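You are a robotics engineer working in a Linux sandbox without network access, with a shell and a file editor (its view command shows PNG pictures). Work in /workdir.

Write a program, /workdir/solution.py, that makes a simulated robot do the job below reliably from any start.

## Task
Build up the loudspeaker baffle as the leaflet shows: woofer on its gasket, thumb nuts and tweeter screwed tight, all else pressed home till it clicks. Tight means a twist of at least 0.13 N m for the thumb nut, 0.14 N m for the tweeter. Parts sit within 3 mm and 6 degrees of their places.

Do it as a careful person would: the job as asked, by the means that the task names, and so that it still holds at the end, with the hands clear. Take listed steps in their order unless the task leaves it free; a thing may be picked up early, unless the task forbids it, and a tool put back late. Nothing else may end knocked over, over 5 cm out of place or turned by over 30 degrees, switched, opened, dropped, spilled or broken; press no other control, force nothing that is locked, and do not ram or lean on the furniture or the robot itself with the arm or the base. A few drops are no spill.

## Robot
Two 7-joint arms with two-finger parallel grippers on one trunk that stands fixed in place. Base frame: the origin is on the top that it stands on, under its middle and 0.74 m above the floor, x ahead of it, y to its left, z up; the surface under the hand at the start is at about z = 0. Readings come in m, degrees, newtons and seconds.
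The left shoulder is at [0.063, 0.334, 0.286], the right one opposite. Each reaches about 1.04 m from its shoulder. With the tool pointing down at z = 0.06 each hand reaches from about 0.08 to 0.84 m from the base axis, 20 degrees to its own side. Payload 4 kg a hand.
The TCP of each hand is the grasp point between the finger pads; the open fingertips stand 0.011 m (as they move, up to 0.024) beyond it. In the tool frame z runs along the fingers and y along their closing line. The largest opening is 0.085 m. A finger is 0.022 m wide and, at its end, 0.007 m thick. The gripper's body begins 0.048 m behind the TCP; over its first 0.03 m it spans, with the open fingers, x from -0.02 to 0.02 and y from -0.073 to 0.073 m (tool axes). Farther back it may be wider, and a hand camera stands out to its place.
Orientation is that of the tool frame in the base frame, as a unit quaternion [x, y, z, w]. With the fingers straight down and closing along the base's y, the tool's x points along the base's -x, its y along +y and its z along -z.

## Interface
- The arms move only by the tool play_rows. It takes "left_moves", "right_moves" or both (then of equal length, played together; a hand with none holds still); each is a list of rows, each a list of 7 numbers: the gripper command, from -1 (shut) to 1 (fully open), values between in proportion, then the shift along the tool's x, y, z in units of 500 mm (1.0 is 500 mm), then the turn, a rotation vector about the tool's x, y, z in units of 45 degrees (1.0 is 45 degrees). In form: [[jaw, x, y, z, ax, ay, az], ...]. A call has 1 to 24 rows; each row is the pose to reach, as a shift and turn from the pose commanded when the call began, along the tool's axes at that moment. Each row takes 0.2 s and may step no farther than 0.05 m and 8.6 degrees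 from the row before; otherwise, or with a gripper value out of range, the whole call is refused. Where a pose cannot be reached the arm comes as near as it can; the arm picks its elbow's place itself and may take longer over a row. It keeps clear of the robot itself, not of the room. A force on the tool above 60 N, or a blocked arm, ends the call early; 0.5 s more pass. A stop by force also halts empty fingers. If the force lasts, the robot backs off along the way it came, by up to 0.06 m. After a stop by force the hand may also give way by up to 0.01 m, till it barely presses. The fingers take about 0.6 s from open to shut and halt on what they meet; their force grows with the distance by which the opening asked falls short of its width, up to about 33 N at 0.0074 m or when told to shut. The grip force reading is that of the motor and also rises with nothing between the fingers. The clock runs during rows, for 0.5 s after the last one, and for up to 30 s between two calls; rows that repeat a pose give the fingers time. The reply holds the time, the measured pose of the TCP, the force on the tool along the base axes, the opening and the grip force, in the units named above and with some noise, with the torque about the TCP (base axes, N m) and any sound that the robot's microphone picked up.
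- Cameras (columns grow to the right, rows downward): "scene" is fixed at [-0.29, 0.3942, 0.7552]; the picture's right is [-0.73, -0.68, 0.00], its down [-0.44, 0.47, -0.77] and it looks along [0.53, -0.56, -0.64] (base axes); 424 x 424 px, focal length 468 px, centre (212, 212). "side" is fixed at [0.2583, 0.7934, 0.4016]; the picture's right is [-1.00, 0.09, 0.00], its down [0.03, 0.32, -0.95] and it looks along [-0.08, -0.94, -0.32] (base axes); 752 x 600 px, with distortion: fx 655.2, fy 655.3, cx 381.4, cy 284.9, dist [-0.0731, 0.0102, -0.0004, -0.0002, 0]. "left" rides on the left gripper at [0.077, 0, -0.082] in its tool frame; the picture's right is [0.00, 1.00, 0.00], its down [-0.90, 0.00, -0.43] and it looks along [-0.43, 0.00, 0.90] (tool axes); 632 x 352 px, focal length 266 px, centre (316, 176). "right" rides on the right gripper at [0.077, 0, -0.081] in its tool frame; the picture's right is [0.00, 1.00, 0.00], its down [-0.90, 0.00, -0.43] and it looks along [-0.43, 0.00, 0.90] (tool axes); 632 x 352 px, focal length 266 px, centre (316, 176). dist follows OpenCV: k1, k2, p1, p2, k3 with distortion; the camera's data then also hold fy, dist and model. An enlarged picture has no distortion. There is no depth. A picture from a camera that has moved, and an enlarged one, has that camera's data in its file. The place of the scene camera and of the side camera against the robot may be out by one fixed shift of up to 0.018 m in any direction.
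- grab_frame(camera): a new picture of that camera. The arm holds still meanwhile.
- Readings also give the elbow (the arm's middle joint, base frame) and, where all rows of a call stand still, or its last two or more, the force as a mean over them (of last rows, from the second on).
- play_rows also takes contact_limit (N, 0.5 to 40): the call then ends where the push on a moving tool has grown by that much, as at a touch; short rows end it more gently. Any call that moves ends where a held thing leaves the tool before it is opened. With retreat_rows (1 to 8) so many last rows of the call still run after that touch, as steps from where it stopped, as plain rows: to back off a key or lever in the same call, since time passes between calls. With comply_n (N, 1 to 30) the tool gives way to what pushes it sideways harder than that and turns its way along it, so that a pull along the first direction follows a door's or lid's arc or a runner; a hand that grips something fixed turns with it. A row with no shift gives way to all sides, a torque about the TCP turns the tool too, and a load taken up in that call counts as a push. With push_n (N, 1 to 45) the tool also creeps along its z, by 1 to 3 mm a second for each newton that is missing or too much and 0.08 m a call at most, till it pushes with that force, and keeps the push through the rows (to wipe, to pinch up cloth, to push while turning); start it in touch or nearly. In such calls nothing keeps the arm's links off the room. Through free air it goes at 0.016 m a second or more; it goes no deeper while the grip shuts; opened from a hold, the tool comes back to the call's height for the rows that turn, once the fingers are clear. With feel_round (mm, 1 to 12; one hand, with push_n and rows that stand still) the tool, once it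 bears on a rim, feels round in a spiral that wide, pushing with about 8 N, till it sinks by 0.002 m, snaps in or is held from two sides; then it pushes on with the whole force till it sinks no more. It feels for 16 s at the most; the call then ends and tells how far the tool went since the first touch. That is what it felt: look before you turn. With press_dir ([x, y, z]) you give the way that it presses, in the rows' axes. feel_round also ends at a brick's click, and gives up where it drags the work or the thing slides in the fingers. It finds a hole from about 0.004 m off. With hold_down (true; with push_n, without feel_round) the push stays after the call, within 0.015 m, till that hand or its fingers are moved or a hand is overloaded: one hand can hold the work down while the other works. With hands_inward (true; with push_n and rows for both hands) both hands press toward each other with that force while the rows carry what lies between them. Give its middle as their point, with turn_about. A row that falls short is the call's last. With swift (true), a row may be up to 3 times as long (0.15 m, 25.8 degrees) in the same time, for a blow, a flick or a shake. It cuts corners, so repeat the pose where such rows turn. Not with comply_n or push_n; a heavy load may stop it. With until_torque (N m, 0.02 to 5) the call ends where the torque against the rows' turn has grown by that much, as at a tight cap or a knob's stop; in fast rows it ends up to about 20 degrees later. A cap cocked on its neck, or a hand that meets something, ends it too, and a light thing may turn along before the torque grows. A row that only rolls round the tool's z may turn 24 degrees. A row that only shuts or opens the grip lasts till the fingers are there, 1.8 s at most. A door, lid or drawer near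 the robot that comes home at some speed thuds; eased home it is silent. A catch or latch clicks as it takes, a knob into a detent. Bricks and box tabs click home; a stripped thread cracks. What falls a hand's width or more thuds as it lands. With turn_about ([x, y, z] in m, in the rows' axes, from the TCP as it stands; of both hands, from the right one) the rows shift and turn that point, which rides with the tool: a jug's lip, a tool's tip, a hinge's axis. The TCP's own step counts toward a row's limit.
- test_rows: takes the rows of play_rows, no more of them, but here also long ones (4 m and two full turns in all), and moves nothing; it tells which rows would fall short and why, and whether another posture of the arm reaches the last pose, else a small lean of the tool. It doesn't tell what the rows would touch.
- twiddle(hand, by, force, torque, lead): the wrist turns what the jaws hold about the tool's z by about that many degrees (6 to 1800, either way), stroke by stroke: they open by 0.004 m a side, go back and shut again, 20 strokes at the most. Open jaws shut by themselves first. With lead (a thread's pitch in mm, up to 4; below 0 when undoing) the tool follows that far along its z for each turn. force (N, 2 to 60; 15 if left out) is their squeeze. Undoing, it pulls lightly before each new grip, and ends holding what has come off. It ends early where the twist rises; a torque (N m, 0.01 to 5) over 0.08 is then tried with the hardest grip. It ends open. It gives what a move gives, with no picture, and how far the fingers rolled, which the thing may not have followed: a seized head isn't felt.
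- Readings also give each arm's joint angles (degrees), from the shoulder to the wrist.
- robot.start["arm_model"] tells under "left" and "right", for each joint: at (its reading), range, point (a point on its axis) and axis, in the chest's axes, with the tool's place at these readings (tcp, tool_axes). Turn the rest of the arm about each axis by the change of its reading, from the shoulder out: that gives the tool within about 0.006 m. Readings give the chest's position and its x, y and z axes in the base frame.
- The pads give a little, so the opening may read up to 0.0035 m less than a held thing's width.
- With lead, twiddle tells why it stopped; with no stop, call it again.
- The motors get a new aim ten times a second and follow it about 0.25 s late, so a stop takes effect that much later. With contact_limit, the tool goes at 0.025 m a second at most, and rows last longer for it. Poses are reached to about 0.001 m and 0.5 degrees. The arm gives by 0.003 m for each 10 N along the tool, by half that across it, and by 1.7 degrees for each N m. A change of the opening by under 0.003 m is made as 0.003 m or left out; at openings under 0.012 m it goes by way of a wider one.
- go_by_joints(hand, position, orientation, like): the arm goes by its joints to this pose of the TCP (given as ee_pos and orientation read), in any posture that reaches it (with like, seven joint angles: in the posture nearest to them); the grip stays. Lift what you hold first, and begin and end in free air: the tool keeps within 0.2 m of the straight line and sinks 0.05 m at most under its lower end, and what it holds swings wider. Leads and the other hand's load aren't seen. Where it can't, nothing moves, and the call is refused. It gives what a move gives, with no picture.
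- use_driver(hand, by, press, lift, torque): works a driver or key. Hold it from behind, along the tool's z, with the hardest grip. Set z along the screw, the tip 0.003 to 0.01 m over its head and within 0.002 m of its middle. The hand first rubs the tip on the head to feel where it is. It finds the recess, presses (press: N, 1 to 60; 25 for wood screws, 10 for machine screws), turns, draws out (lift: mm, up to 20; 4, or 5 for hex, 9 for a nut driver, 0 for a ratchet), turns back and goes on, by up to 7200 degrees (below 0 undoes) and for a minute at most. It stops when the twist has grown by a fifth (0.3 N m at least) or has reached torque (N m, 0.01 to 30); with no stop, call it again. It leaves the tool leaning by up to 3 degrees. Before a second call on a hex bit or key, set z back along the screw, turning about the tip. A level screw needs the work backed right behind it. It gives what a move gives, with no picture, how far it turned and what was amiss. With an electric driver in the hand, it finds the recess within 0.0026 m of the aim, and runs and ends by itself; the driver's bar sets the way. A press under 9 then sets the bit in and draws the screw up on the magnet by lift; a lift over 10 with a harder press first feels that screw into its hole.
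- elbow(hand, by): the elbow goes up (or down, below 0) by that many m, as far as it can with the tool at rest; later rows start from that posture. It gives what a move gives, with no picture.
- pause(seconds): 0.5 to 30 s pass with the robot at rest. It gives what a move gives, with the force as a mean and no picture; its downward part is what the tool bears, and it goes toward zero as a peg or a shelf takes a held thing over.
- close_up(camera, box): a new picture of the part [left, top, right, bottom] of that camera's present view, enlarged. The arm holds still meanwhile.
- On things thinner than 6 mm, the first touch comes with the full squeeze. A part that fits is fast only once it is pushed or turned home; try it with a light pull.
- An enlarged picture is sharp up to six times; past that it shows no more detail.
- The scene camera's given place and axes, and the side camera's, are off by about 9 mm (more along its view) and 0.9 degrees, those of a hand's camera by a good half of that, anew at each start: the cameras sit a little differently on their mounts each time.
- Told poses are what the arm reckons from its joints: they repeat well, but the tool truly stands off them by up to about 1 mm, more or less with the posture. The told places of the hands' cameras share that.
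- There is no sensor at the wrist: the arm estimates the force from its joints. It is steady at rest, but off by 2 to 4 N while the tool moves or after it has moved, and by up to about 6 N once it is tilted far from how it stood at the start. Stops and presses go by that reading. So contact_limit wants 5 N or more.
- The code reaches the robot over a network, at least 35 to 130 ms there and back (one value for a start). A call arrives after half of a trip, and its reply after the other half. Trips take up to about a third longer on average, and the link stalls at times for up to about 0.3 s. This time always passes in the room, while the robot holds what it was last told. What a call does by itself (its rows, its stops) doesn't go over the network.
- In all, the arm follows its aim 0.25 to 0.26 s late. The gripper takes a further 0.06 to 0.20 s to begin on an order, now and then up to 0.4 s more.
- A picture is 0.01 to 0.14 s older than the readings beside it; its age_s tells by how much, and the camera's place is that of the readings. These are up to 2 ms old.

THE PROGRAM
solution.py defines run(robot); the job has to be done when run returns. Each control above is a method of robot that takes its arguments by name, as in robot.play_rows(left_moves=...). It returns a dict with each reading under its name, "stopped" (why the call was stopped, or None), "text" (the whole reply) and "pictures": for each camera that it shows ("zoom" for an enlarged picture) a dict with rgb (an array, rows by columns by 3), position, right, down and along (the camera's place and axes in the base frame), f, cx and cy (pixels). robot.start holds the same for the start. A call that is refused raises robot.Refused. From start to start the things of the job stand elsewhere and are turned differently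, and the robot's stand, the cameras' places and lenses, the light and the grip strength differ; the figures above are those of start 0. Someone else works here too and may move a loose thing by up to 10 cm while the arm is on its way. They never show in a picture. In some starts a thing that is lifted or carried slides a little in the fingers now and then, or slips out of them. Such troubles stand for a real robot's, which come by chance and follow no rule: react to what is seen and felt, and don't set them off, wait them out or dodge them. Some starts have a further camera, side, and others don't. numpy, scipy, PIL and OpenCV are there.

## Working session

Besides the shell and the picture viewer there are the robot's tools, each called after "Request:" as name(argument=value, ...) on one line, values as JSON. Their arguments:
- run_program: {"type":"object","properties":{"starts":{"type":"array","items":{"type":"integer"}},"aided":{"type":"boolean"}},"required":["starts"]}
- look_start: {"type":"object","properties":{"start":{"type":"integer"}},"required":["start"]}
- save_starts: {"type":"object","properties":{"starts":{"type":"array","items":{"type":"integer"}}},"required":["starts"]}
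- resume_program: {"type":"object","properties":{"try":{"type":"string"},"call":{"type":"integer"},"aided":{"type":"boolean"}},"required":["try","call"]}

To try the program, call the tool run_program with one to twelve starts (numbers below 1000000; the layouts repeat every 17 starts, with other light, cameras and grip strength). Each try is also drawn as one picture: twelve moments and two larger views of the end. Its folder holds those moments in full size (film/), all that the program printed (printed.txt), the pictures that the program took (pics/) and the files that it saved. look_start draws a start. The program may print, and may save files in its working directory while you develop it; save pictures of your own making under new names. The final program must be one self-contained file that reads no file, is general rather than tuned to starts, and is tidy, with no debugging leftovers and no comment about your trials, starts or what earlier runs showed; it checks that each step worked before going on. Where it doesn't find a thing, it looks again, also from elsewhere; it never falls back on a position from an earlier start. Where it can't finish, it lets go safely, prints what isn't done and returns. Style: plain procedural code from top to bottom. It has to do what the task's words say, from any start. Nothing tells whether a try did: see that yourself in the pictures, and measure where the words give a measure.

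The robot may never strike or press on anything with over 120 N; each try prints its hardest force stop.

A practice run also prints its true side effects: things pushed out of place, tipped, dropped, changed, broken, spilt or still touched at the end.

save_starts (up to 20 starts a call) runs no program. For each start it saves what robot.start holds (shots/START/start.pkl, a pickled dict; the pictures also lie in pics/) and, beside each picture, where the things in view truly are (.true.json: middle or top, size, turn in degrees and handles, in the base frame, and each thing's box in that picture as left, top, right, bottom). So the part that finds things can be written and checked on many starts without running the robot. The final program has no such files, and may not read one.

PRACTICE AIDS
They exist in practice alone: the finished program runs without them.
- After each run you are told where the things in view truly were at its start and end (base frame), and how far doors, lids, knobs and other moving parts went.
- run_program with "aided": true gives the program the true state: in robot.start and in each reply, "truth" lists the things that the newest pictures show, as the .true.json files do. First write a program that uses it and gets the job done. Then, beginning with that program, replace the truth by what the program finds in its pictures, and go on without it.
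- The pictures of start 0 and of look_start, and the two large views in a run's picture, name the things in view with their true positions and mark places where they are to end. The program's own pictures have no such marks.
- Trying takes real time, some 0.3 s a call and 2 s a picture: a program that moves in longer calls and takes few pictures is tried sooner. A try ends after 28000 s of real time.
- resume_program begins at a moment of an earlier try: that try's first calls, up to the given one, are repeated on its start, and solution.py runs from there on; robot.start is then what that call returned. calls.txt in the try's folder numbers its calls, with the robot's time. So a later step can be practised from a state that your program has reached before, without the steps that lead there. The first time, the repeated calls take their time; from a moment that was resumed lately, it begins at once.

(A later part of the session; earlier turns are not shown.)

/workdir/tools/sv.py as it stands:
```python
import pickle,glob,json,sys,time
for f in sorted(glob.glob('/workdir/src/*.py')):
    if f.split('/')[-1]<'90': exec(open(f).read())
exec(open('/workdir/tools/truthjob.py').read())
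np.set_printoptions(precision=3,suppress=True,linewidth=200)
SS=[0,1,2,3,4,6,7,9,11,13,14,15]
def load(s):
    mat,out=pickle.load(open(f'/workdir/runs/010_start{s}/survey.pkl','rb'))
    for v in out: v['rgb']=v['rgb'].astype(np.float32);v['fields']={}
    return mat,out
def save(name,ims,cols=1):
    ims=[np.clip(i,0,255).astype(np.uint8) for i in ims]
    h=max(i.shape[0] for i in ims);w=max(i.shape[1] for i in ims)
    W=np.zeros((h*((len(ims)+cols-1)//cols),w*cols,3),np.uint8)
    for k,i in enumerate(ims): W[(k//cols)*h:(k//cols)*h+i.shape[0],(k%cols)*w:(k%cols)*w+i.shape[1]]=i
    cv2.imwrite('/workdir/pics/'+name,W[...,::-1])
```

```bash
cd /workdir; cat src/75_find.py src/95_debug.py src/96_exp.py src/99_test.py tools/build.py tools/lg.py tools/plantest.py
```

```text
# ---------------------------------------------------------------- finding things

TILE = (105, 0, 527, 235)
BY_SIZE = ["woofer", "gasket", "board", "tweeter", "tube", "large coil", "small coil", "bass capacitor",
           "treble capacitor", "resistor", "nut"]


def uncovered(view, bodies):
    """Which pixels show none of these bodies."""
    mask = np.ones(view["rgb"].shape[:2], np.uint8)
    for solids, T in [*bodies, *view["screens"]]:
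        for solid in solids:
            points = np.maximum(apply(T, skin([solid], max(solid[2].max() / 5, 2 * MM))), (-9, -9, 0))
            points = points[(points - view["pose"][:3, 3]) @ view["pose"][:3, 2] > 0.02]
            if len(points):
                cv2.fillConvexPoly(mask, cv2.convexHull(np.rint(project(view, points)).astype(np.int32)), 0)
    return cv2.erode(mask, np.ones((5, 5)))


def mat_colour(view, mat, mask):
    """The mat's colour in this picture."""
    pixels = project(view, apply(mat, grid((0.15, 0.01), (0.34, 0.01), (0, 1))))
    columns, rows = np.rint(pixels[in_picture(view, pixels)]).astype(int).T
    colours = view["rgb"][rows, columns][mask[rows, columns] > 0]
    return np.median(colours, axis=0) if len(colours) > 20 else np.median(view["rgb"], axis=(0, 1))


def tinted(view, reference, tint):
    """Which pixels have a part's colour, given as ranges of brightness, redness and blueness against the mat's."""
    red, green, blue = np.log((cv2.GaussianBlur(view["rgb"], (0, 0), 1) + 1) / (reference + 1)).transpose(2, 0, 1)
    shades = np.dstack([green, red - green, blue - green])
    return ((shades > np.array(tint)[:, 0]) & (shades < np.array(tint)[:, 1])).all(2).astype(np.float32)


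def level_map(view, mask, colour, z, pixel):
    """A picture's edges and colour marks within the mask, redrawn as a map of the level z, and each cell's place."""
    rows, columns = view["rgb"].shape[:2]
    eye = view["pose"][:3, 3]
    corners = np.clip(on_level(view, [(0, 0), (columns, 0), (0, rows), (columns, rows)], z), eye - 0.55, eye + 0.55)
    x, y = np.meshgrid(*(np.arange(corners[:, k].min(), corners[:, k].max(), pixel) for k in (0, 1)))
    places = np.dstack([x, y, np.full(x.shape, z)])
    pixels = project(view, places).astype(np.float32)
    soft = cv2.GaussianBlur(np.dstack([view["rgb"], colour]), (0, 0), 0.4 * pixel * view["f"] / (eye[2] - z))
    chart = cv2.remap(soft, pixels, None, cv2.INTER_LINEAR, borderMode=cv2.BORDER_REPLICATE)
    layers = np.dstack([edge_field(dict(rgb=chart[..., :3], fields={}), 1.2), chart[..., 3]])
    return (layers * cv2.remap(mask, pixels, None, cv2.INTER_NEAREST)[..., None]).astype(np.float32), places


def pattern(kind, T, points, directions, pixel, half):
    """What a level map shows of a part at T: its edges, and its colour inside the rim but not outside."""
    out = np.zeros((2 * half + 1, 2 * half + 1, 3), np.float32)
    cells = np.rint(apply(T, points) / pixel).astype(int) + half
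    dx, dy, _ = (directions @ T[:3, :3].T).T
    np.add.at(out, (cells[:, 1], cells[:, 0]), np.column_stack([dy * dy - dx * dx, -2 * dx * dy, 0 * dx]) / len(cells))
    foot = np.zeros(out.shape[:2], np.uint8)
    for solid in body(kind):
        corners = np.rint(apply(T, skin([solid], solid[2].max() / 2))[:, :2] / pixel).astype(np.int32) + half
        cv2.fillConvexPoly(foot, cv2.convexHull(corners), 1)
    inside, outside = foot - cv2.erode(foot, np.ones((11, 11))), cv2.dilate(foot, np.ones((9, 9))) - foot
    out[..., 2] = 2 * inside / inside.sum() - outside / outside.sum()
    return out


def likely_poses(view, mask, colour, kind, T):
    """The poses, lying as at T, that best suit the picture's edges and colours, each with its score; the best first."""
    spread = apply(T, skin(body(kind)))[:, :2]
    radius = np.linalg.norm(spread, axis=1).max()
    pixel = max(radius / 30, 1 * MM)
    points, directions = outline(kind, apply(inverse(T), 2 * Z), 1.5 * pixel)
    heights = apply(T, points)[:, 2]
    level = np.percentile(heights, 65)
    keep = (np.abs(heights - level) < 3 * pixel + 2 * MM) & (np.abs(directions @ T[2, :3]) < 0.5)
    layers, places = level_map(view, mask, colour, level, pixel)
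    half = int(radius / pixel) + 6
    padded = np.pad(layers, ((half, half), (half, half), (0, 0)))
    best, best_yaw = np.full(layers.shape[:2], -1.0), np.zeros(layers.shape[:2])
    for yaw in [0] if spins_freely(kind, T) else np.arange(0, kind["turn"] if T[2, 2] > 0.99 else 360, 180 / half):
        shape = pattern(kind, spin(Z, yaw) @ T, points[keep], directions[keep], pixel, half)
        score = cv2.matchTemplate(padded, shape, cv2.TM_CCORR)
        best_yaw[score > best], best = yaw, np.maximum(score, best)
    peaks = np.argwhere((best >= cv2.dilate(best, np.ones((half, half)))) & (best > 1))
    found = [(best[r, c], pose(places[r, c] * (1, 1, 0)) @ spin(Z, best_yaw[r, c]) @ T) for r, c in peaks]
    return sorted(found, key=lambda f: -f[0])


def look_alikes(kind, T):
    """The poses that a part at T is easily mistaken for, T among them."""
    middle = apply(T, body(kind)[0][1])
    reverse = pose(middle) @ spin(Z, 180) @ pose(-middle) @ T
    return [T] if spins_freely(kind, T) or (kind["turn"] <= 180 and T[2, 2] > 0.99) else [T, reverse]


def best_match(view, kind, T, reach, twist, screens):
    fits = [match_lying(view, kind, S, middle_of(kind, S), reach, twist, screens) for S in look_alikes(kind, T)]
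    return max(fits, key=lambda fit: fit[1])


def is_over(solid, T, point):
    """Whether the point lies over or under a box."""
    return (np.abs(apply(inverse(T), point) - solid[1])[:2] < solid[2][:2]).all()


def on_bench(job, point):
    x, y, _ = apply(inverse(named(job, "mat")[0]["pose"]), point)
    return x < 0.34 and -0.47 < y < 0.46 and point[0] > -0.05


def guesses(job, view, name, fallen):
    """Where a loose part may lie in this picture, as (score, pose, the level it lies on); the best first."""
    kind, mat = KINDS[name], named(job, "mat")[0]
    supports = [t for t in job["things"] if t["name"] in ("mat", "baffle", "board")] if fallen else []
    found = []
    for support in [None] + supports:
        beneath = [support, support["host"]] if support else []
        bodies = [(body(KINDS[t["name"]]), t["pose"]) for t in job["things"]
                  if not any(t is s for s in beneath) and not (name == "gasket" and t["name"] == "stand")]
        mask = uncovered(view, bodies + [(FURNITURE, mat["pose"])])
        colour = tinted(view, view["mat"], kind["tint"])
        top = support and KINDS[support["name"]]["solids"][0]
        ground = apply(support["pose"], top[1] + top[2])[2] if support else 0
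        lifts = [8 * MM, 0] if name == "gasket" and not support else [0]
        for T in (raised(resting(kind, rest), ground + lift) for lift in lifts
                  for rest in kind["rests"] + (kind.get("falls", []) if fallen else [])):
            found += [(score, S, ground) for score, S in likely_poses(view, mask, colour, kind, T)
                      if on_bench(job, S[:3, 3]) and (not support or is_over(top, support["pose"], middle_of(kind, S)))]
    return sorted(found, key=lambda f: -f[0])


def missing(job):
    """The names of the parts that are not all known, the large ones first."""
    return [name for name in BY_SIZE if len(named(job, name)) < sum(step[0] == name for step in STEPS)]


def look_for(job, hand, name, view, fallen):
    """Note a part that the picture shows and that an enlarged picture confirms; False if there is none."""
    kind, screens = KINDS[name], in_front(job, None)
    reach = 0.2 * np.ptp(skin(body(kind)), axis=0).max()
    rough = [(*best_match(view, kind, T, min(reach, 16 * MM), 8, screens), score, ground)
             for score, T, ground in guesses(job, view, name, fallen)[:6]]
    for T, share, score, ground in sorted(rough, key=lambda r: -r[1] - 0.3 * r[2])[:3]:
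        if share < 0.45:
            continue
        zoom = close_up(job, hand, apply(T, skin(body(kind))), 15 * MM)
        S, share = best_match(zoom, kind, T, 6 * MM, 8, screens)
        if share > 0.55:
            job["things"].append(dict(name=name, pose=raised(S, T[2, 3] - S[2, 3]), ground=ground, host=None))
            if name == "gasket" and not named(job, "stand"):
                S, _ = best_match(zoom, KINDS["stand"], pose(S[:3, 3] * (1, 1, 0)), 5 * MM, 45, screens)
                job["things"].append(dict(name="stand", pose=S, host=None))
            return True
    return False


def go_over(job, point, height, turn):
    """Bring a camera over a point of the bench; the hand that carries it."""
    tools = [shift(point[0], point[1], height) @ spin(Z, turn + extra) @ shift(0.02, 0, 0) @ DOWN for extra in (0, 60, -60)]
    options = [(3 * k + strain(hand, tool[None])[0] + np.linalg.norm(point - SHOULDERS[hand]), hand, k)
               for k, tool in enumerate(tools) for hand in SHOULDERS]
    for cost, hand, k in sorted(options):
        if np.isfinite(cost) and way_to(job, hand, job["aim"][hand], tools[k]):
            park(job, other(hand))
            if reachable(job, hand, way_to(job, hand, job["aim"][hand], tools[k])):
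                job["jaw"][hand] = 1.0
                travel(job, hand, tools[k])
                return hand
    return None


def find_baffle(job):
    """Find the baffle, wherever it lies, and the mat under it."""
    kind = KINDS["baffle"]
    for point in ((0.44, -0.16, 0), (0.44, 0.1, 0), (0.4, -0.4, 0), (0.3, -0.16, 0)):
        hand = go_over(job, np.array(point), 0.33, 0)
        if not hand:
            continue
        view = picture(job, hand)
        screens = [(masses(KINDS[t["name"]]), t["pose"]) for t in job["things"] if t["name"] == "leaflet"]
        rough = likely_poses(view, uncovered(view, []), tinted(view, np.median(view["rgb"], axis=(0, 1)), kind["tint"]), kind, np.eye(4))
        T, share = max([best_match(view, kind, T, 10 * MM, 5, screens) for _, T in rough[:4]] + [(None, 0)], key=lambda f: f[1])
        if share < 0.6:
            continue
        if named(job, "baffle"):
            return put(job, named(job, "baffle")[0], raised(T, -T[2, 3]))
        mat, share = match_lying(view, KINDS["mat"], pose(T[:3, 3] * (1, 1, 0)), T[:3, 3], 0.11, 6, [(masses(kind), T)])
        if share > 0.55:
            job["things"] += [dict(name=name, pose=raised(S, -S[2, 3]), host=None) for name, S in (("baffle", T), ("mat", mat))]
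            return
    require(False, "the baffle and its mat are not to be seen")


def find_leaflet(job):
    """The leaflet stands behind the mat, in the way of the hands."""
    mat = named(job, "mat")[0]["pose"]
    likely = mat @ at(174, 4, 0) @ KINDS["leaflet"]["rests"][0]
    for point in ((0.17, -0.2, 0), (0.17, -0.05, 0), (0.12, 0.1, 0)):
        hand = go_over(job, apply(mat, point), 0.33, 0)
        if hand:
            T, share = match_lying(picture(job, hand, TILE), KINDS["leaflet"], likely, likely[:3, 3], 0.05, 5, [])
            if share > 0.55:
                return job["things"].append(dict(name="leaflet", pose=T, host=None))
    require(False, "the leaflet is not to be seen")


def find_parts(job, hint=None):
    """Look for all parts that are not known: round the hint first, then all over the bench, from several sides."""
    mat = named(job, "mat")[0]["pose"]
    lookouts = [] if hint is None else [(hint, 0.33, 0), (hint, 0.22, 90), (hint, 0.22, -90)]
    lookouts += [(apply(mat, (x, y, 0)), 0.33, 0) for x, y in ((0.17, -0.2), (-0.12, -0.2), (-0.12, 0.18), (0.17, 0.18))]
    lookouts += [(apply(mat, (x, y, 0)), 0.26, turn) for y, turn in ((-0.3, -90), (0, 0), (0.25, 90)) for x in (0.1, -0.16)]
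    for number, (point, height, turn) in enumerate(lookouts):
        hand = missing(job) and go_over(job, point, height, turn)
        if hand:
            view = picture(job, hand, TILE)
            view["mat"] = mat_colour(view, mat, uncovered(view, obstacles(job)))
            for fallen in (False, True) if hint is not None or number > 3 else (False,):
                for name in missing(job):
                    while name in missing(job) and look_for(job, hand, name, view, fallen):
                        pass

# ================= development only
import pickle, time, base64, zlib, traceback
DBG = dict(calls=0, n=0, log=None, views=[])
def note(*a):
    if DBG["log"] is None: DBG["log"] = open("log.txt", "w")
    print(*a, file=DBG["log"], flush=True)
_command = command
def command(job, control, **k):
    DBG["calls"] += 1
    try: r = _command(job, control, **k)
    except job["robot"].Refused as e:
        note(DBG["calls"], control, "REFUSED", str(e)[:300]); raise
    if "truth" in r: DBG["truth"] = r["truth"]
    hand = k.get("hand") or k.get("camera") or ("left" if "left_moves" in k else "right")
    opts = {a: (np.round(b, 2).tolist() if a == "press_dir" else b) for a, b in k.items() if not a.endswith("_moves") and a not in ("hand", "camera", "position", "orientation", "like")}
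    extra = [l for l in r["text"].split("\n") if not l.startswith(("left_", "right_", "time_s", "chest", "left joints", "right joints", "truth"))]
    s = ""
    if "time_s" in r and hand + "_ee_pos" in r:
        s = "t=%.1f p=%s F=%s w=%.1f" % (r["time_s"], (np.array(r[hand + "_ee_pos"]) * 1000).round(1).tolist(), r[hand + "_force"], r[hand + "_gripper_width"] * 1000)
        if len(k.get(hand + "_moves", [])) > 8 or control != "play_rows": s += " j=%s" % np.round(r[hand + "_joint angles"]).astype(int).tolist()
    note(DBG["calls"], control.replace("play_rows", "rows"), hand[0], len(k.get(hand + "_moves", [])) or "", opts or "", s, " | ".join(extra)[:600] if control not in ("close_up", "grab_frame") else "")
    return r
_picture = picture
def picture(job, hand, frame=None):
    v = _picture(job, hand, frame); v["call"] = DBG["calls"]; v["drawn"] = v["rgb"].astype(np.uint8)[..., ::-1].copy()
    DBG["views"].append(dict({k: x for k, x in v.items() if k not in ("rgb", "fields", "drawn")}, hand=hand, tool=tool_pose(job, hand), things=[dict(t, host=t["host"] and t["host"]["name"]) for t in job["things"]], truth=DBG.get("truth")))
    return v
_refine = refine
def refine(view, shape, T, frame, freedom, screens=(), *a):
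    out, share = _refine(view, shape, T, frame, freedom, screens, *a)
    name = next((n for n, k in KINDS.items() if k is shape), None)
    if name and "drawn" in view and not DBG.get("quiet"):
        d = difference(frame, out @ inverse(T) @ frame)
        note("   fit", name, "%.2f" % share, "moved", (d[:3] * 1000).round(1).tolist(), np.degrees(d[3:]).round(1).tolist(), "at", (out[:3, 3] * 1000).round(1).tolist())
        p, _ = visible_edges(view, shape, out, screens)
        for u in project(view, apply(out, p)): cv2.circle(view["drawn"], tuple(np.rint(u * 8).astype(int).tolist()), 6, (0, 255, 0) if share > 0.4 else (0, 0, 255), -1, cv2.LINE_AA, 3)
        cv2.imwrite("v%04d.jpg" % view["call"], view["drawn"])
    return out, share
def checkpoint(job, k):
    state = {a: b for a, b in job.items() if a not in ("robot", "reading")}
    DBG.setdefault("states", {})[k] = (DBG["calls"], pickle.dumps(state))
    pickle.dump((DBG["states"], DBG["views"]), open("state.pkl", "wb"))

_require = require
def require(condition, what):
    if not condition: note("TROUBLE", what)
    _require(condition, what)
_take = take
def take(job, thing, plan):
    tl = lambda T: round(np.degrees(np.arccos(np.clip(-T[2, 2], -1, 1)))) * (1 if T[2, 0] > 0 else -1)
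    note("PLAN", thing["name"], plan["hand"][0], "final" if plan["final"] else "detour", round(plan["cost"], 1), tl(plan["start"] @ plan["grip"]), tl(plan["end"] @ plan["grip"]), (plan["start"][:3, 3] * 1000).round().tolist())
    return _take(job, thing, plan)
_lower = lower
def lower(job, hand, goal, kind):
    r = _lower(job, hand, goal, kind); note("LOWER %.1f" % (r * 1000)); return r
_see = see_in_place
def see_in_place(*a):
    r = _see(*a); note("SEAT", None if r is None else (r * 1000).round(1).tolist()); return r
_look_for = look_for
def look_for(job, hand, name, view, fallen):
    r = _look_for(job, hand, name, view, fallen)
    if r:
        t = named(job, name)[-1]; note("FOUND", name, (middle_of(KINDS[name], t["pose"]) * 1000).round().tolist(), t["pose"][2, :3].round(1).tolist())
    return r
def spy(job, point, tag):
    for cam in ("scene", "side"):
        s = command(job, "grab_frame", camera=cam)["pictures"][cam]
        R = np.column_stack([s["right"], s["down"], s["along"]]); p = (point - np.array(s["position"])) @ R
        u = s["f"] * p[:2] / p[2] + (s["cx"], s["cy"]); h = np.array(np.shape(s["rgb"])[1::-1]) / 12
        z = command(job, "close_up", camera=cam, box=[int(v) for v in (*(u - h), *(u + h))])["pictures"]["zoom"]
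        cv2.imwrite("spy_%s_%s.jpg" % (tag, cam), np.asarray(z["rgb"], np.uint8)[..., ::-1])
def peek(job, hand, point, tag):
    v = close_up(job, hand, point + np.array([[0, 0, 0.0], [0, 0, 0.02]]), 15 * MM); cv2.imwrite("spy_%s_%s.jpg" % (tag, hand), v["drawn"])
def watch(job, hand, point, az):
    for d, el, off in ((0.2, 25, 15), (0.22, 30, 10), (0.25, 35, 10)):
        eye = point + d * np.array([np.cos(np.radians(el)) * np.cos(np.radians(az)), np.cos(np.radians(el)) * np.sin(np.radians(az)), np.sin(np.radians(el))])
        look = unit(point - eye)
        cam = pose(eye, axes(look, -np.cross(look, Z))) @ spin(X, off)
        T = cam @ inverse(job["mount"][hand]); note("WATCH", T.round(2).tolist(), strain(hand, T[None]))
        try: travel(job, hand, T); return True
        except RuntimeError: pass
def feel_in(job, hand, goal, kind):
    load = job["load"]; P = goal @ load["held"]; ux, uy = P[:3, 0], P[:3, 1]
    host = named(job, "board")[0]; place = inverse(host["pose"]) @ P
    w = watch(job, other(hand), P[:3, 3], AZ)
    for k, (dx, dy) in enumerate(OFFS):
        goal = line_up(job, host, place)
        g = pose((dx * ux + dy * uy) * MM) @ goal
        settle(job, hand, raised(g, 9.5 * MM)); zs = []
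        for lim in (4, 4):
            r = straight(job, hand, raised(g, 1 * MM), 0.5 * MM, contact_limit=lim)
            d = (tool_pose(job, hand)[:3, 3] - goal[:3, 3]) / MM; zs.append("%.1f/%.1f" % (d[2], r[hand + "_force"][2]))
        note("PROBE", (dx, dy), "at %.1f %.1f" % (d @ ux, d @ uy), zs, job["clicks"])
        if w: peek(job, other(hand), P[:3, 3], "p%02d" % k)
        if job["clicks"]: break
        straight(job, hand, raised(job["aim"][hand], 11 * MM - d[2] * MM))
    raise SystemExit
AZ = -45
OFFS = [(0, 0), (0, 1), (0, -1), (1, 0), (-1, 0), (0, 2), (0, -2), (2, 0), (0, 3), (0, -3.5)]
def run(robot):
    job = new_job(robot)
    first = 0
    if RESUME:
        first, DBG["calls"], state = pickle.loads(base64.b64decode(RESUME)); job.update(pickle.loads(state))
        for h in SHOULDERS:
            if h not in job["lens"]: w = picture(job, h); job["lens"][h] = dict(f=w["f"], centre=w["centre"], size=np.array(w["rgb"].shape[1::-1]))
    else:
        get_ready(job)
        if missing(job): print("missing", missing(job))
    for k, step in enumerate(STEPS):
        if k < first or (ONLY and k not in ONLY): continue
        checkpoint(job, k); note("=== STEP", k, step[0])
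        try: trouble = do_step(job, *step)
        except SystemExit: return
        except Exception: note(traceback.format_exc()); print("crash", k); break
        if trouble:
            note("FAILED", trouble); print("failed", k, trouble)
            if STOP: break
            try: recover(job)
            except RuntimeError: break
    checkpoint(job, 99)
def run(robot):
    job = new_job(robot)
    first = 0
    if RESUME:
        first, DBG["calls"], state = pickle.loads(base64.b64decode(RESUME)); job.update(pickle.loads(state))
        for h in SHOULDERS:
            if h not in job["lens"]: w = picture(job, h); job["lens"][h] = dict(f=w["f"], centre=w["centre"], size=np.array(w["rgb"].shape[1::-1]))
    else:
        get_ready(job)
        if missing(job): print("missing", missing(job))
    for k, step in enumerate(STEPS):
        if k < first or (ONLY and k not in ONLY): continue
        checkpoint(job, k); note("=== STEP", k, step[0])
        try: trouble = do_step(job, *step)
        except Exception: note(traceback.format_exc()); print("crash", k); break
        if trouble:
            note("FAILED", trouble); print("failed", k, trouble)
            if STOP: break
            try: recover(job)
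            except RuntimeError: break
    checkpoint(job, 99)
import sys,base64,pickle,glob,argparse
ap=argparse.ArgumentParser();ap.add_argument('--layout',type=int);ap.add_argument('--resume',nargs=2);ap.add_argument('--only',default='');ap.add_argument('--stop',action='store_true');ap.add_argument('--final',action='store_true');ap.add_argument('--test',default='99_test')
a=ap.parse_args()
core=''.join(open(f).read() for f in sorted(glob.glob('/workdir/src/*.py')) if f.split('/')[-1]<'95')
if a.final: out=core.rstrip()+'\n'
else:
    lay='None';res='None'
    if a.layout is not None:
        exec(core);exec(open('/workdir/tools/truthjob.py').read());lay=repr(base64.b64encode(pickle.dumps(layout(a.layout))))
    if a.resume:
        st=pickle.load(open(f'/workdir/runs/{a.resume[0]}/state.pkl','rb'))[0][int(a.resume[1])]
        res=repr(base64.b64encode(pickle.dumps((int(a.resume[1]),*st))));print('resume at call',st[0])
    out=core+open('/workdir/src/95_debug.py').read()+f'\nLAYOUT={lay}\nRESUME={res}\nONLY=[{a.only}]\nSTOP={a.stop}\n'+open(f'/workdir/src/{a.test}.py').read()
open('/workdir/solution.py','w').write(out);compile(out,'s','exec')
import sys,re,glob
run=sys.argv[1];steps=[int(x) for x in sys.argv[2].split(',')] if len(sys.argv)>2 and sys.argv[2]!='all' else None;thr=float(sys.argv[3]) if len(sys.argv)>3 else 0.55
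cur=-1;out=[]
for l in open(glob.glob(f'/workdir/runs/{run}*/log.txt')[0]):
    l=l.rstrip()
    if l.startswith('=== STEP'): cur=int(l.split()[2]);out.append('\n'+l[4:]+':') if steps is None or cur in steps else 0;continue
    if steps is not None and cur not in steps: continue
    m=re.match(r'\s+fit (.*?) (\d\.\d\d) moved',l)
    if m:
        if float(m[2])<thr: out.append('fit %s %s;'%(m[1][:6],m[2]))
        continue
    if l.startswith('LEFT'): out.append('→'+re.sub(r'\s+',' ',l[l.index('['):]).replace('[ ','[')+';');continue
    if re.match(r'\d+ (close_up|grab_frame)',l) or 'every row is in reach' in l: continue
    m=re.match(r"(\d+) (\w+) (\w) (\d*) (\{.*\})? ?t=[\d.]+ p=(\[.*?\]) F=(\[.*?\]) w=([\d.]+)( j=\[.*?\])? ?(.*)",l)
    if m:
        tail=m[10];o=m[5] or ''
        if not tail and (not o or o=="{'contact_limit': 7}") and m[2]=='rows': continue
        tail=re.sub(r'stopped in row .* hand\): the force on the tool changed by as much as was asked.*got','CONTACT',tail)
        tail=tail.replace('the left tool ','').replace('the right tool ','').replace('went since the first touch','went').replace('; the commanded pose is now the measured','').replace('the twist at the wrist rose to the torque asked for','TIGHT')
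        tail=re.sub(r'stopped in row \d+ \(\w+ hand\): ','',tail)
        o=re.sub(r"'press_dir': \[.*?\]|[{}']|by.*lead",'',o).replace('contact_limit: ','cl').replace('push_n: ','P').replace('feel_round: ','feel').replace(', ','')
        out.append('%s%s %s%s %s;'%(m[1],m[3],'' if m[2]=='rows' else m[2],o,tail[:200]))
    else: out.append(l[:260]+';')
print(' '.join(out))
exec(open('/workdir/tools/truthjob2.py').read())
def tilt(T): return int(round(np.degrees(np.arccos(np.clip(-T[2,2],-1,1)))))*(1 if T[2,0]>0 else -1)
for s in map(int,sys.argv[1:]):
    job=layout(s);out=[];t0=time.time()
    for name,host,place,how in STEPS:
        c=[t for t in job['things'] if t['name']==name and not t['host']]
        if not c: out.append(name+':-');continue
        th=c[0];goal=[t for t in job['things'] if t['name']==host][0]['pose']@place;d=name[:4]+':';show=False
        for k in range(3):
            P=plans_for(job,th,goal);p=None
            for n,q in enumerate(P[:25]):
                a=pose(q['taking'][1])@q['start']@q['grip'];b=raised(q['end'],KINDS[name]['entry']+.01)@q['grip']
                if way_to(job,q['hand'],parking(q['hand']),a) and way_to(job,q['hand'],a,b,dict(thing=th,held=inverse(q['grip'])),q['width']): p=q;break
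            if not p: d+='NONE%d(%.2f,%.2f)'%(len(P),*th['pose'][:2,3]);show=True;break
            d+='%s%d/%d(%.0f)%s'%(p['hand'][0].upper(),tilt(p['start']@p['grip']),tilt(p['end']@p['grip']),p['cost'],'#%d'%n if n else '')
            show|=bool(n) or p['cost']>8 or not p['final'] or name[-2:]=='or'
            th['pose']=p['end'];th['ground']=0
            if p['final']: break
            d+='>'
        th['pose']=goal;th['host']=1
        if show: out.append(d)
    print(s,'%.0fs'%(time.time()-t0),' '.join(out),flush=True)
```

```bash
cd /workdir; grep -h PROBE runs/01[234]*/log.txt; ls runs/014*; cat tools/truthjob2.py; grep -v "^   fit" runs/014*/log.txt | cut -c1-230 | sed -n 1,60p
```

```text
PROBE (0, 0) at 0.1 0.5 ['7.7/-0.6', '7.6/-0.4'] 0
PROBE (0, 1) at 0.0 1.0 ['7.7/-0.8', '7.4/-0.8'] 0
PROBE (0, -1) at -0.4 -0.9 ['5.2/0.2', '4.8/0.5'] 0
PROBE (1, 0) at 0.5 -0.4 ['5.0/-0.9', '5.0/-0.3'] 0
PROBE (-1, 0) at -1.1 0.2 ['5.5/-1.6', '5.5/-1.5'] 0
PROBE (0, 2) at -0.0 2.4 ['6.0/-1.4', '6.2/-1.4'] 0
PROBE (0, -2) at -0.3 -1.8 ['6.3/-0.1', '5.1/0.5'] 0
PROBE (2, 0) at 1.6 -0.1 ['6.2/-0.5', '6.2/-0.4'] 0
PROBE (0, 3) at -0.1 2.8 ['6.1/-0.4', '6.1/-0.2'] 0
PROBE (0, -3.5) at -0.1 -3.5 ['6.0/-0.9', '6.0/-0.9'] 0
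calls.txt
film
film.png
log.txt
pics
printed.txt
solution.py
spy_p00_right.jpg
spy_p01_right.jpg
spy_p02_right.jpg
spy_p03_right.jpg
spy_p04_right.jpg
spy_p05_right.jpg
spy_p06_right.jpg
spy_p07_right.jpg
spy_p08_right.jpg
spy_p09_right.jpg
state.pkl
v0087.jpg
v0097.jpg
v0101.jpg
v0109.jpg
v0116.jpg
v0119.jpg
v0121.jpg
v0130.jpg
v0137.jpg
v0139.jpg
v0149.jpg
v0157.jpg
v0164.jpg
v0171.jpg
v0178.jpg
exec(open('/workdir/tools/sv.py').read())
def layout(s):
    th={}
    for f in glob.glob(f'/workdir/shots/{s}/pics/*.true.json'):
        for t in json.load(open(f))['things']: th[(t['name'],tuple(t['centre']))]=t
    things=[x for x in map(from_truth,th.values()) if x]
    if s==15: things.append(dict(name='nut',pose=shift(.076,.011,0),ground=0,host=None))
    g=[t for t in things if t['name']=='gasket'][0]
    things.append(dict(name='stand',pose=shift(0,0,-g['pose'][2,3])@g['pose']@spin(Z,45),ground=0,host=None))
    M=shift(*{2:(.372,-.294),3:(.322,-.044),4:(.372,-.294),5:(.372,-.294),8:(.372,-.194),16:(.372,-.044)}.get(s,(.372,-.094)),0)
    x,y,a={0:(167,-25,-.5),2:(177,4,1.8),7:(179,13,0),11:(187,-28,-2.4),14:(182,27,-1.5)}.get(s,(174,4,0))
    things+=[dict(name='mat',pose=M,host=None),dict(name='leaflet',pose=M@at(x,y,0)@spin(Z,a)@spin(Y,33),host=None)]
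    return dict(things=things)
82 grab_frame l    
83 grab_frame r    
=== STEP 8 treble capacitor
84 test_rows l 24   every row is in reach
PLAN treble capacitor l final 5.4 -30 60 [234.0, -104.0, 5.0]
85 test_rows l 10   every row is in reach
86 rows l 10  t=119.2 p=[244.7, -121.5, 72.5] F=[-0.6, -1.2, 0.3] w=85.3 j=[52, 65, -34, 58, 21, 93, -23] 
87 close_up l  {'box': [236, 100, 407, 195]}  
88 rows l 1  t=120.9 p=[245.0, -121.6, 72.6] F=[-0.6, -1.2, 0.3] w=42.4 
89 rows l 3  t=122.1 p=[246.1, -126.6, 63.6] F=[0.2, -1.1, 1.1] w=42.4 
90 rows l 3 {'contact_limit': 7} t=124.2 p=[245.4, -125.9, 27.8] F=[0.8, -1.3, 1.9] w=42.4 
91 rows l 1  t=125.4 p=[245.4, -126.0, 27.6] F=[-0.1, -1.2, 1.4] w=26.9 
92 rows l 4  t=126.8 p=[245.3, -126.2, 73.2] F=[0.0, -1.4, 0.8] w=26.9 
93 test_rows l 20   every row is in reach
94 rows l 20  t=131.6 p=[364.8, -215.9, 67.7] F=[0.7, 1.1, -2.2] w=26.9 j=[95, 62, 15, 87, 67, 52, -139] 
95 rows l 3  t=132.8 p=[364.9, -216.0, 64.3] F=[1.3, 1.5, -2.3] w=26.9 
96 rows l 3  t=134.1 p=[364.4, -216.0, 64.0] F=[1.3, 1.3, -1.8] w=26.9 
97 close_up l  {'box': [185, 153, 462, 307]}  
WATCH [[0.64, -0.71, -0.29, 0.45], [-0.65, -0.7, 0.29, -0.27], [-0.42, 0.0, -0.91, 0.07], [0.0, 0.0, 0.0, 1.0]] [0.]
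98 test_rows r 11   every row is in reach
99 rows r 11  t=137.3 p=[445.7, -265.1, 74.3] F=[0.4, 0.1, 0.4] w=85.3 j=[-5, 42, -3, 99, -17, 59, -31] 
100 rows l 3  t=138.6 p=[364.2, -215.8, 63.7] F=[1.3, 1.3, -1.9] w=26.9 
101 close_up l  {'box': [187, 153, 461, 306]}  
102 rows l 3  t=140.1 p=[364.2, -215.7, 60.3] F=[1.4, 1.8, -0.6] w=26.9 
103 rows l 18 {'contact_limit': 4} t=142.8 p=[364.0, -216.0, 58.7] F=[1.8, 1.3, -0.6] w=26.9 j=[95, 63, 16, 86, 67, 52, -140] stopped in row 11 (left hand): the force on the tool changed by as much as was asked; the commanded pose
104 rows l 15 {'contact_limit': 4} t=145.0 p=[363.9, -215.6, 58.6] F=[1.5, 0.8, -0.4] w=26.9 j=[95, 63, 16, 86, 67, 52, -140] stopped in row 7 (left hand): the force on the tool changed by as much as was asked; the commanded pose 
PROBE (0, 0) at 0.1 0.5 ['7.7/-0.6', '7.6/-0.4'] 0
105 close_up r  {'box': [251, 225, 377, 296]}  
106 rows l 2  t=146.2 p=[366.2, -215.5, 61.9] F=[1.5, 2.0, -2.4] w=26.9 
107 rows l 3  t=147.4 p=[363.3, -216.5, 64.2] F=[1.8, 2.9, -2.7] w=26.9 
108 rows l 3  t=148.6 p=[364.3, -215.1, 64.6] F=[2.3, 1.6, -1.7] w=26.9 
109 close_up l  {'box': [187, 154, 461, 307]}  
110 rows l 3  t=150.1 p=[364.5, -215.0, 60.7] F=[1.2, 1.1, -2.0] w=26.9 
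111 rows l 19 {'contact_limit': 4} t=152.6 p=[364.2, -215.4, 58.6] F=[1.5, 0.6, -0.8] w=26.9 j=[95, 63, 16, 87, 67, 52, -141] stopped in row 9 (left hand): the force on the tool changed by as much as was asked; the commanded pose 
112 rows l 15 {'contact_limit': 4} t=154.8 p=[364.1, -215.5, 58.3] F=[1.8, 0.7, -0.8] w=26.9 j=[96, 63, 16, 86, 67, 52, -141] stopped in row 8 (left hand): the force on the tool changed by as much as was asked; the commanded pose 
PROBE (0, 1) at 0.0 1.0 ['7.7/-0.8', '7.4/-0.8'] 0
113 close_up r  {'box': [251, 225, 377, 296]}  
114 rows l 2  t=155.9 p=[363.9, -215.3, 61.8] F=[1.8, 0.7, -3.2] w=26.9 
115 rows l 3  t=157.2 p=[365.5, -215.4, 64.6] F=[0.4, 0.2, -3.9] w=26.9 
116 close_up l  {'box': [186, 154, 462, 308]}  
117 rows l 3  t=158.7 p=[364.7, -215.7, 68.0] F=[0.4, 1.4, -3.6] w=26.9 
118 rows l 3  t=159.9 p=[364.7, -215.5, 66.6] F=[0.3, 1.1, -2.4] w=26.9 
119 close_up l  {'box': [190, 156, 458, 305]}  
120 rows l 3  t=161.5 p=[364.6, -215.8, 67.3] F=[1.1, 0.6, -2.5] w=26.9 
121 close_up l  {'box': [187, 155, 460, 307]}  
122 rows l 3  t=162.9 p=[364.8, -215.4, 62.4] F=[0.6, 0.9, -1.6] w=26.9 
123 rows l 3  t=164.2 p=[365.3, -216.1, 63.4] F=[-0.4, 1.0, -1.7] w=26.9 
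124 rows l 19 {'contact_limit': 4} t=167.6 p=[365.3, -216.1, 58.7] F=[1.4, -0.2, 0.2] w=26.9 j=[96, 64, 16, 86, 67, 52, -140] stopped in row 14 (left hand): the force on the tool changed by as much as was asked; the commanded pose
125 rows l 10 {'contact_limit': 4} t=170.1 p=[365.1, -216.2, 58.3] F=[0.8, 0.7, 0.5] w=26.9 j=[96, 64, 16, 86, 67, 52, -141] stopped in row 9 (left hand): the force on the tool changed by as much as was asked; the commanded pose n
PROBE (0, -1) at -0.4 -0.9 ['5.2/0.2', '4.8/0.5'] 0
126 close_up r  {'box': [251, 225, 377, 296]}  
127 rows l 2  t=171.3 p=[365.1, -215.7, 64.3] F=[1.0, -0.4, -3.0] w=26.9 
128 rows l 3  t=172.5 p=[364.5, -214.9, 67.3] F=[1.3, 1.2, -2.8] w=26.9 
129 rows l 3  t=173.7 p=[364.4, -216.1, 67.1] F=[1.5, 1.2, -2.1] w=26.9 
130 close_up l  {'box': [188, 155, 459, 306]}  
131 rows l 3  t=175.2 p=[364.7, -214.4, 62.4] F=[0.7, 1.8, -2.0] w=26.9 
132 rows l 18 {'contact_limit': 4} t=178.7 p=[364.6, -215.1, 58.5] F=[1.3, 2.6, -0.9] w=26.9 j=[96, 64, 16, 86, 67, 52, -141] stopped in row 14 (left hand): the force on the tool changed by as much as was asked; the commanded pose
133 rows l 10 {'contact_limit': 4} t=180.6 p=[364.6, -215.1, 58.5] F=[2.1, 1.9, -0.3] w=26.9 j=[96, 64, 16, 86, 68, 52, -141] stopped in row 6 (left hand): the force on the tool changed by as much as was asked; the commanded pose 
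PROBE (1, 0) at 0.5 -0.4 ['5.0/-0.9', '5.0/-0.3'] 0
134 close_up r  {'box': [251, 225, 377, 296]}  
```

```bash
cd /workdir; grep -h -o -i -E "[^|]*(snap|click|pop|thud|crack|sound)[^|]*" runs/*/log.txt | sed -E 's/^[0-9]+ rows.*w=[0-9.]+( j=\[[^]]*\])?//; s/[0-9.]+/N/g' | sort | uniq -c | sort -rn | head -30; grep -h "push_n" runs/013*/log.txt runs/012*/log.txt | cut -c1-260 | head -30
```

```text
     11 TROUBLE the part does not click home
     11  heard: snap
      1 FAILED the part does not click home
      1  heard: thud 
      1  heard: snap 
      1  heard: pop
```

```bash
cd /workdir; grep -h twiddle runs/009_start3/log.txt runs/009_start0/log.txt | cut -c1-330 | tail -22; cat tools/sv.py
```

```text
60 twiddle l  {'by': 1800, 'force': 15, 'torque': 0.2, 'lead': 0.8} t=149.7 p=[274.6, 88.4, 56.2] F=[0.3, 0.2, -0.4] w=24.9 j=[5, 51, -67, 127, 65, 52, 160] fingers rolled: 950.0 | strokes: 6
61 twiddle l  {'by': 1800, 'force': 15, 'torque': 0.2, 'lead': 0.8} t=219.1 p=[274.1, 88.8, 54.7] F=[-1.8, 0.9, -0.6] w=24.9 j=[6, 50, -65, 128, 66, 50, 159] fingers rolled: 900.0 | strokes: 6
62 twiddle l  {'by': 1800, 'force': 15, 'torque': 0.2, 'lead': 0.8} t=257.4 p=[273.7, 89.3, 54.2] F=[0.1, 0.7, -1.6] w=24.9 j=[14, 40, -51, 128, 57, 38, 100] fingers rolled: 336.0 | strokes: 4 | stopped: the twist at the wrist rose to the torque asked for
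86 twiddle r  {'by': 1800, 'force': 15, 'torque': 0.2, 'lead': 3.0} t=302.9 p=[320.6, -66.9, 48.7] F=[0.1, -0.6, 1.3] w=64.7 j=[7, 41, -36, 120, 16, 28, 74] fingers rolled: 2.0 | strokes: 2 | stopped: the twist at the wrist rose to the torque asked for
79 twiddle r  {'by': 1800, 'force': 15, 'torque': 0.2, 'lead': 3.0} t=170.3 p=[389.4, -130.7, 44.0] F=[-0.8, 0.2, -0.2] w=64.9 j=[28, 35, -3, 118, 1, 27, -27] fingers rolled: 709.0 | strokes: 6 | stopped: the twist at the wrist rose to the torque asked for
import pickle,glob,json,sys,time
for f in sorted(glob.glob('/workdir/src/*.py')):
    if f.split('/')[-1]<'90': exec(open(f).read())
exec(open('/workdir/tools/truthjob.py').read())
np.set_printoptions(precision=3,suppress=True,linewidth=200)
SS=[0,1,2,3,4,6,7,9,11,13,14,15]
def load(s):
    mat,out=pickle.load(open(f'/workdir/runs/010_start{s}/survey.pkl','rb'))
    for v in out: v['rgb']=v['rgb'].astype(np.float32);v['fields']={}
    return mat,out
def save(name,ims,cols=1):
    ims=[np.clip(i,0,255).astype(np.uint8) for i in ims]
    h=max(i.shape[0] for i in ims);w=max(i.shape[1] for i in ims)
    W=np.zeros((h*((len(ims)+cols-1)//cols),w*cols,3),np.uint8)
    for k,i in enumerate(ims): W[(k//cols)*h:(k//cols)*h+i.shape[0],(k%cols)*w:(k%cols)*w+i.shape[1]]=i
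    cv2.imwrite('/workdir/pics/'+name,W[...,::-1])
```

```bash
cd /workdir; for r in 009_start3 009_start0; do echo == $r; awk '/=== STEP 6/,/=== STEP 7/' runs/$r/log.txt | cut -c1-250 | tail -32; done; grep -l twiddle runs/*/log.txt; grep -h -c push_n runs/012*/log.txt runs/013*/log.txt; grep -h push_n runs/012*/log.txt runs/013*/log.txt | head; grep -n push_n runs/01[23]*/solution.py | tail -5
```

```text
== 009_start3
69 rows l 13  t=268.1 p=[357.3, 533.0, 299.6] F=[-1.3, 0.1, -0.6] w=32.8 j=[-40, 8, -6, 99, 1, 73, -1] 
70 test_rows r 23   every row is in reach
71 rows r 20  t=272.8 p=[544.0, -314.7, 135.3] F=[0.8, -2.0, -0.3] w=85.1 j=[-28, 41, -34, 91, 8, 55, 92] 
72 rows r 3  t=273.9 p=[544.2, -315.4, 83.4] F=[1.4, -1.5, 0.2] w=85.1 
73 close_up r  {'box': [203, 156, 427, 281]}  
   fit tweeter 0.82 moved [0.7, -0.0, -0.0] [0.0, 0.0, 0.0] at [544.7, -317.0, -0.0]
74 rows r 1  t=275.2 p=[544.1, -315.5, 83.5] F=[1.3, -1.5, 0.1] w=67.2 
75 rows r 2  t=276.1 p=[544.2, -315.2, 74.1] F=[0.3, -0.4, 1.4] w=67.2 
76 rows r 3 {'contact_limit': 7} t=278.1 p=[544.4, -315.4, 38.2] F=[3.9, 0.1, -0.3] w=67.2 
77 rows r 1  t=279.6 p=[544.3, -315.4, 38.3] F=[3.1, 0.1, -0.2] w=52.1 
78 rows r 4  t=281.0 p=[544.6, -315.4, 83.0] F=[2.1, -0.2, -2.8] w=52.1 
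79 test_rows r 21   every row is in reach
80 rows r 20  t=285.6 p=[320.4, -65.5, 65.5] F=[2.2, -0.9, -0.2] w=51.5 j=[6, 40, -40, 117, 18, 33, 81] 
81 rows r 1  t=286.4 p=[320.7, -65.8, 65.7] F=[2.1, -1.1, 0.0] w=51.5 
82 rows r 3  t=287.5 p=[320.4, -66.7, 62.0] F=[0.7, 0.1, -0.3] w=51.5 
83 close_up r  {'box': [129, 142, 501, 349]}  
   fit tweeter 0.74 moved [-0.3, 0.1, 0.1] [-0.0, 0.4, -0.0] at [321.8, -68.0, 23.5]
   fit tweeter 0.75 moved [0.3, 0.1, -1.8] [-0.0, 0.2, -0.0] at [322.6, -68.7, 22.6]
   fit baffle 0.85 moved [-0.1, -0.1, 0.1] [0.0, 0.0, -0.0] at [321.4, -37.6, 0.1]
84 rows r 3  t=289.0 p=[320.3, -66.6, 58.6] F=[1.6, 0.4, 0.4] w=51.5 
LEFT tweeter [ 0.4 -0.4 14. ]
85 rows r 2 {'contact_limit': 6} t=290.4 p=[320.4, -66.7, 48.8] F=[1.5, -0.4, 1.3] w=51.5 stopped in row 2 (right hand): the force on the tool changed by as much as was asked; the commanded pose now lies on the row's line, as far along as the tool go
LEFT tweeter [ 0.5 -0.5  4.2]
86 twiddle r  {'by': 1800, 'force': 15, 'torque': 0.2, 'lead': 3.0} t=302.9 p=[320.6, -66.9, 48.7] F=[0.1, -0.6, 1.3] w=64.7 j=[7, 41, -36, 120, 16, 28, 74] fingers rolled: 2.0 | strokes: 2 | stopped: the twist at the wrist rose to the torque asked f
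LEFT tweeter [ 0.7 -0.7  4.1]
87 rows r 1  t=303.7 p=[320.6, -66.9, 48.7] F=[0.2, -0.6, 1.2] w=68.0 
88 rows r 4  t=305.1 p=[320.3, -66.4, 94.1] F=[0.7, -2.1, -1.5] w=68.0 
89 grab_frame r    
   fit baffle 0.90 moved [-0.3, 0.1, 0.1] [0.0, 0.0, -0.2] at [321.2, -37.6, 0.2]
90 close_up r  {'box': [208, 155, 426, 277]}  
   fit tweeter 0.49 moved [0.2, 0.1, 1.8] [0.0, 0.0, -0.0] at [321.3, -67.6, 7.8]
=== STEP 7 board
== 009_start0
67 rows r 3 {'contact_limit': 7} t=100.4 p=[351.2, -320.8, 36.1] F=[0.7, 0.4, -0.6] w=67.2 
68 rows r 1  t=102.2 p=[351.6, -320.6, 36.5] F=[0.2, 0.6, -1.1] w=52.1 
69 rows r 4  t=103.6 p=[351.8, -320.6, 81.0] F=[-1.0, 0.0, -3.3] w=52.1 
70 test_rows r 10   every row is in reach
71 rows r 10  t=106.4 p=[386.9, -127.8, 64.9] F=[0.0, -0.6, -1.3] w=52.1 j=[2, 40, -42, 116, 42, 40, 46] 
72 rows r 3  t=107.6 p=[387.3, -127.9, 60.8] F=[-0.4, -0.2, -2.5] w=52.1 
73 rows r 3  t=108.8 p=[386.6, -127.5, 60.6] F=[-0.6, -0.4, -2.3] w=52.1 
74 close_up r  {'box': [94, 118, 502, 345]}  
   fit tweeter 0.63 moved [0.1, 0.1, -0.2] [0.0, -0.2, -0.0] at [386.8, -127.9, 24.3]
   fit tweeter 0.74 moved [-0.3, 0.0, -0.2] [0.0, -0.7, 0.0] at [386.6, -127.6, 25.2]
   fit baffle 0.57 moved [0.6, -1.4, 0.0] [0.0, 0.0, -0.1] at [388.8, -99.6, 0.0]
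   fit baffle 0.60 moved [-0.2, -0.7, 0.1] [0.0, 0.0, -0.3] at [389.1, -99.9, 0.1]
75 rows r 3  t=110.6 p=[387.6, -129.9, 59.6] F=[-0.3, -0.1, -3.4] w=52.1 
76 close_up r  {'box': [91, 117, 505, 347]}  
   fit tweeter 0.73 moved [-0.0, -0.0, 0.0] [0.0, -0.0, 0.0] at [387.6, -129.6, 24.2]
   fit tweeter 0.49 moved [-0.7, 0.1, 0.5] [-0.0, -1.5, 0.0] at [386.3, -126.8, 25.8]
   fit baffle 0.62 moved [0.4, -0.4, 0.1] [0.0, 0.0, -0.1] at [389.3, -99.9, 0.1]
   fit baffle 0.62 moved [0.5, -0.5, 0.1] [0.0, 0.0, -0.3] at [389.4, -100.0, 0.1]
77 rows r 3  t=112.3 p=[387.7, -130.6, 56.0] F=[-0.9, -1.3, -3.1] w=52.1 
LEFT tweeter [-0.1 -0.5 14.5]
78 rows r 2 {'contact_limit': 6} t=113.8 p=[388.2, -130.4, 46.4] F=[0.1, -0.4, -1.0] w=52.1 stopped in row 2 (right hand): the force on the tool changed by as much as was asked; the commanded pose now lies on the row's line, as far along as the tool 
LEFT tweeter [ 0.4 -0.3  4.9]
79 twiddle r  {'by': 1800, 'force': 15, 'torque': 0.2, 'lead': 3.0} t=170.3 p=[389.4, -130.7, 44.0] F=[-0.8, 0.2, -0.2] w=64.9 j=[28, 35, -3, 118, 1, 27, -27] fingers rolled: 709.0 | strokes: 6 | stopped: the twist at the wrist rose to the torque ask
LEFT tweeter [ 1.6 -0.6  2.5]
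80 rows r 1  t=171.6 p=[389.4, -130.6, 44.0] F=[-0.8, 0.2, -0.2] w=67.6 
81 rows r 4  t=173.0 p=[388.8, -130.6, 88.8] F=[0.0, -0.2, -1.8] w=67.6 
82 grab_frame r    
   fit baffle 0.80 moved [0.4, -0.1, 0.0] [0.0, 0.0, -0.3] at [389.8, -100.0, 0.2]
   fit baffle 0.80 moved [0.4, -0.1, 0.0] [0.0, 0.0, -0.3] at [389.8, -100.0, 0.2]
83 close_up r  {'box': [183, 124, 424, 258]}  
   fit tweeter 0.68 moved [-0.1, -0.1, 1.4] [0.0, 0.0, 0.0] at [388.1, -129.9, 7.4]
=== STEP 7 board
runs/007_start0/log.txt
runs/009_start0/log.txt
runs/009_start3/log.txt
0
0
runs/012_start0/solution.py:627:        astray = reply["stopped"] or "push_n" in options or np.linalg.norm(error[:3]) > 1.3 * MM
runs/012_start0/solution.py:1379:        play(job, hand, [tool] * 4, push_n=10, press_dir=(-tool[2, :3]).tolist(), feel_round=3)
runs/013_start0/solution.py:627:        astray = reply["stopped"] or "push_n" in options or np.linalg.norm(error[:3]) > 1.3 * MM
runs/013_start0/solution.py:1379:        play(job, hand, [tool] * 4, push_n=10, press_dir=(-tool[2, :3]).tolist(), feel_round=3)
```

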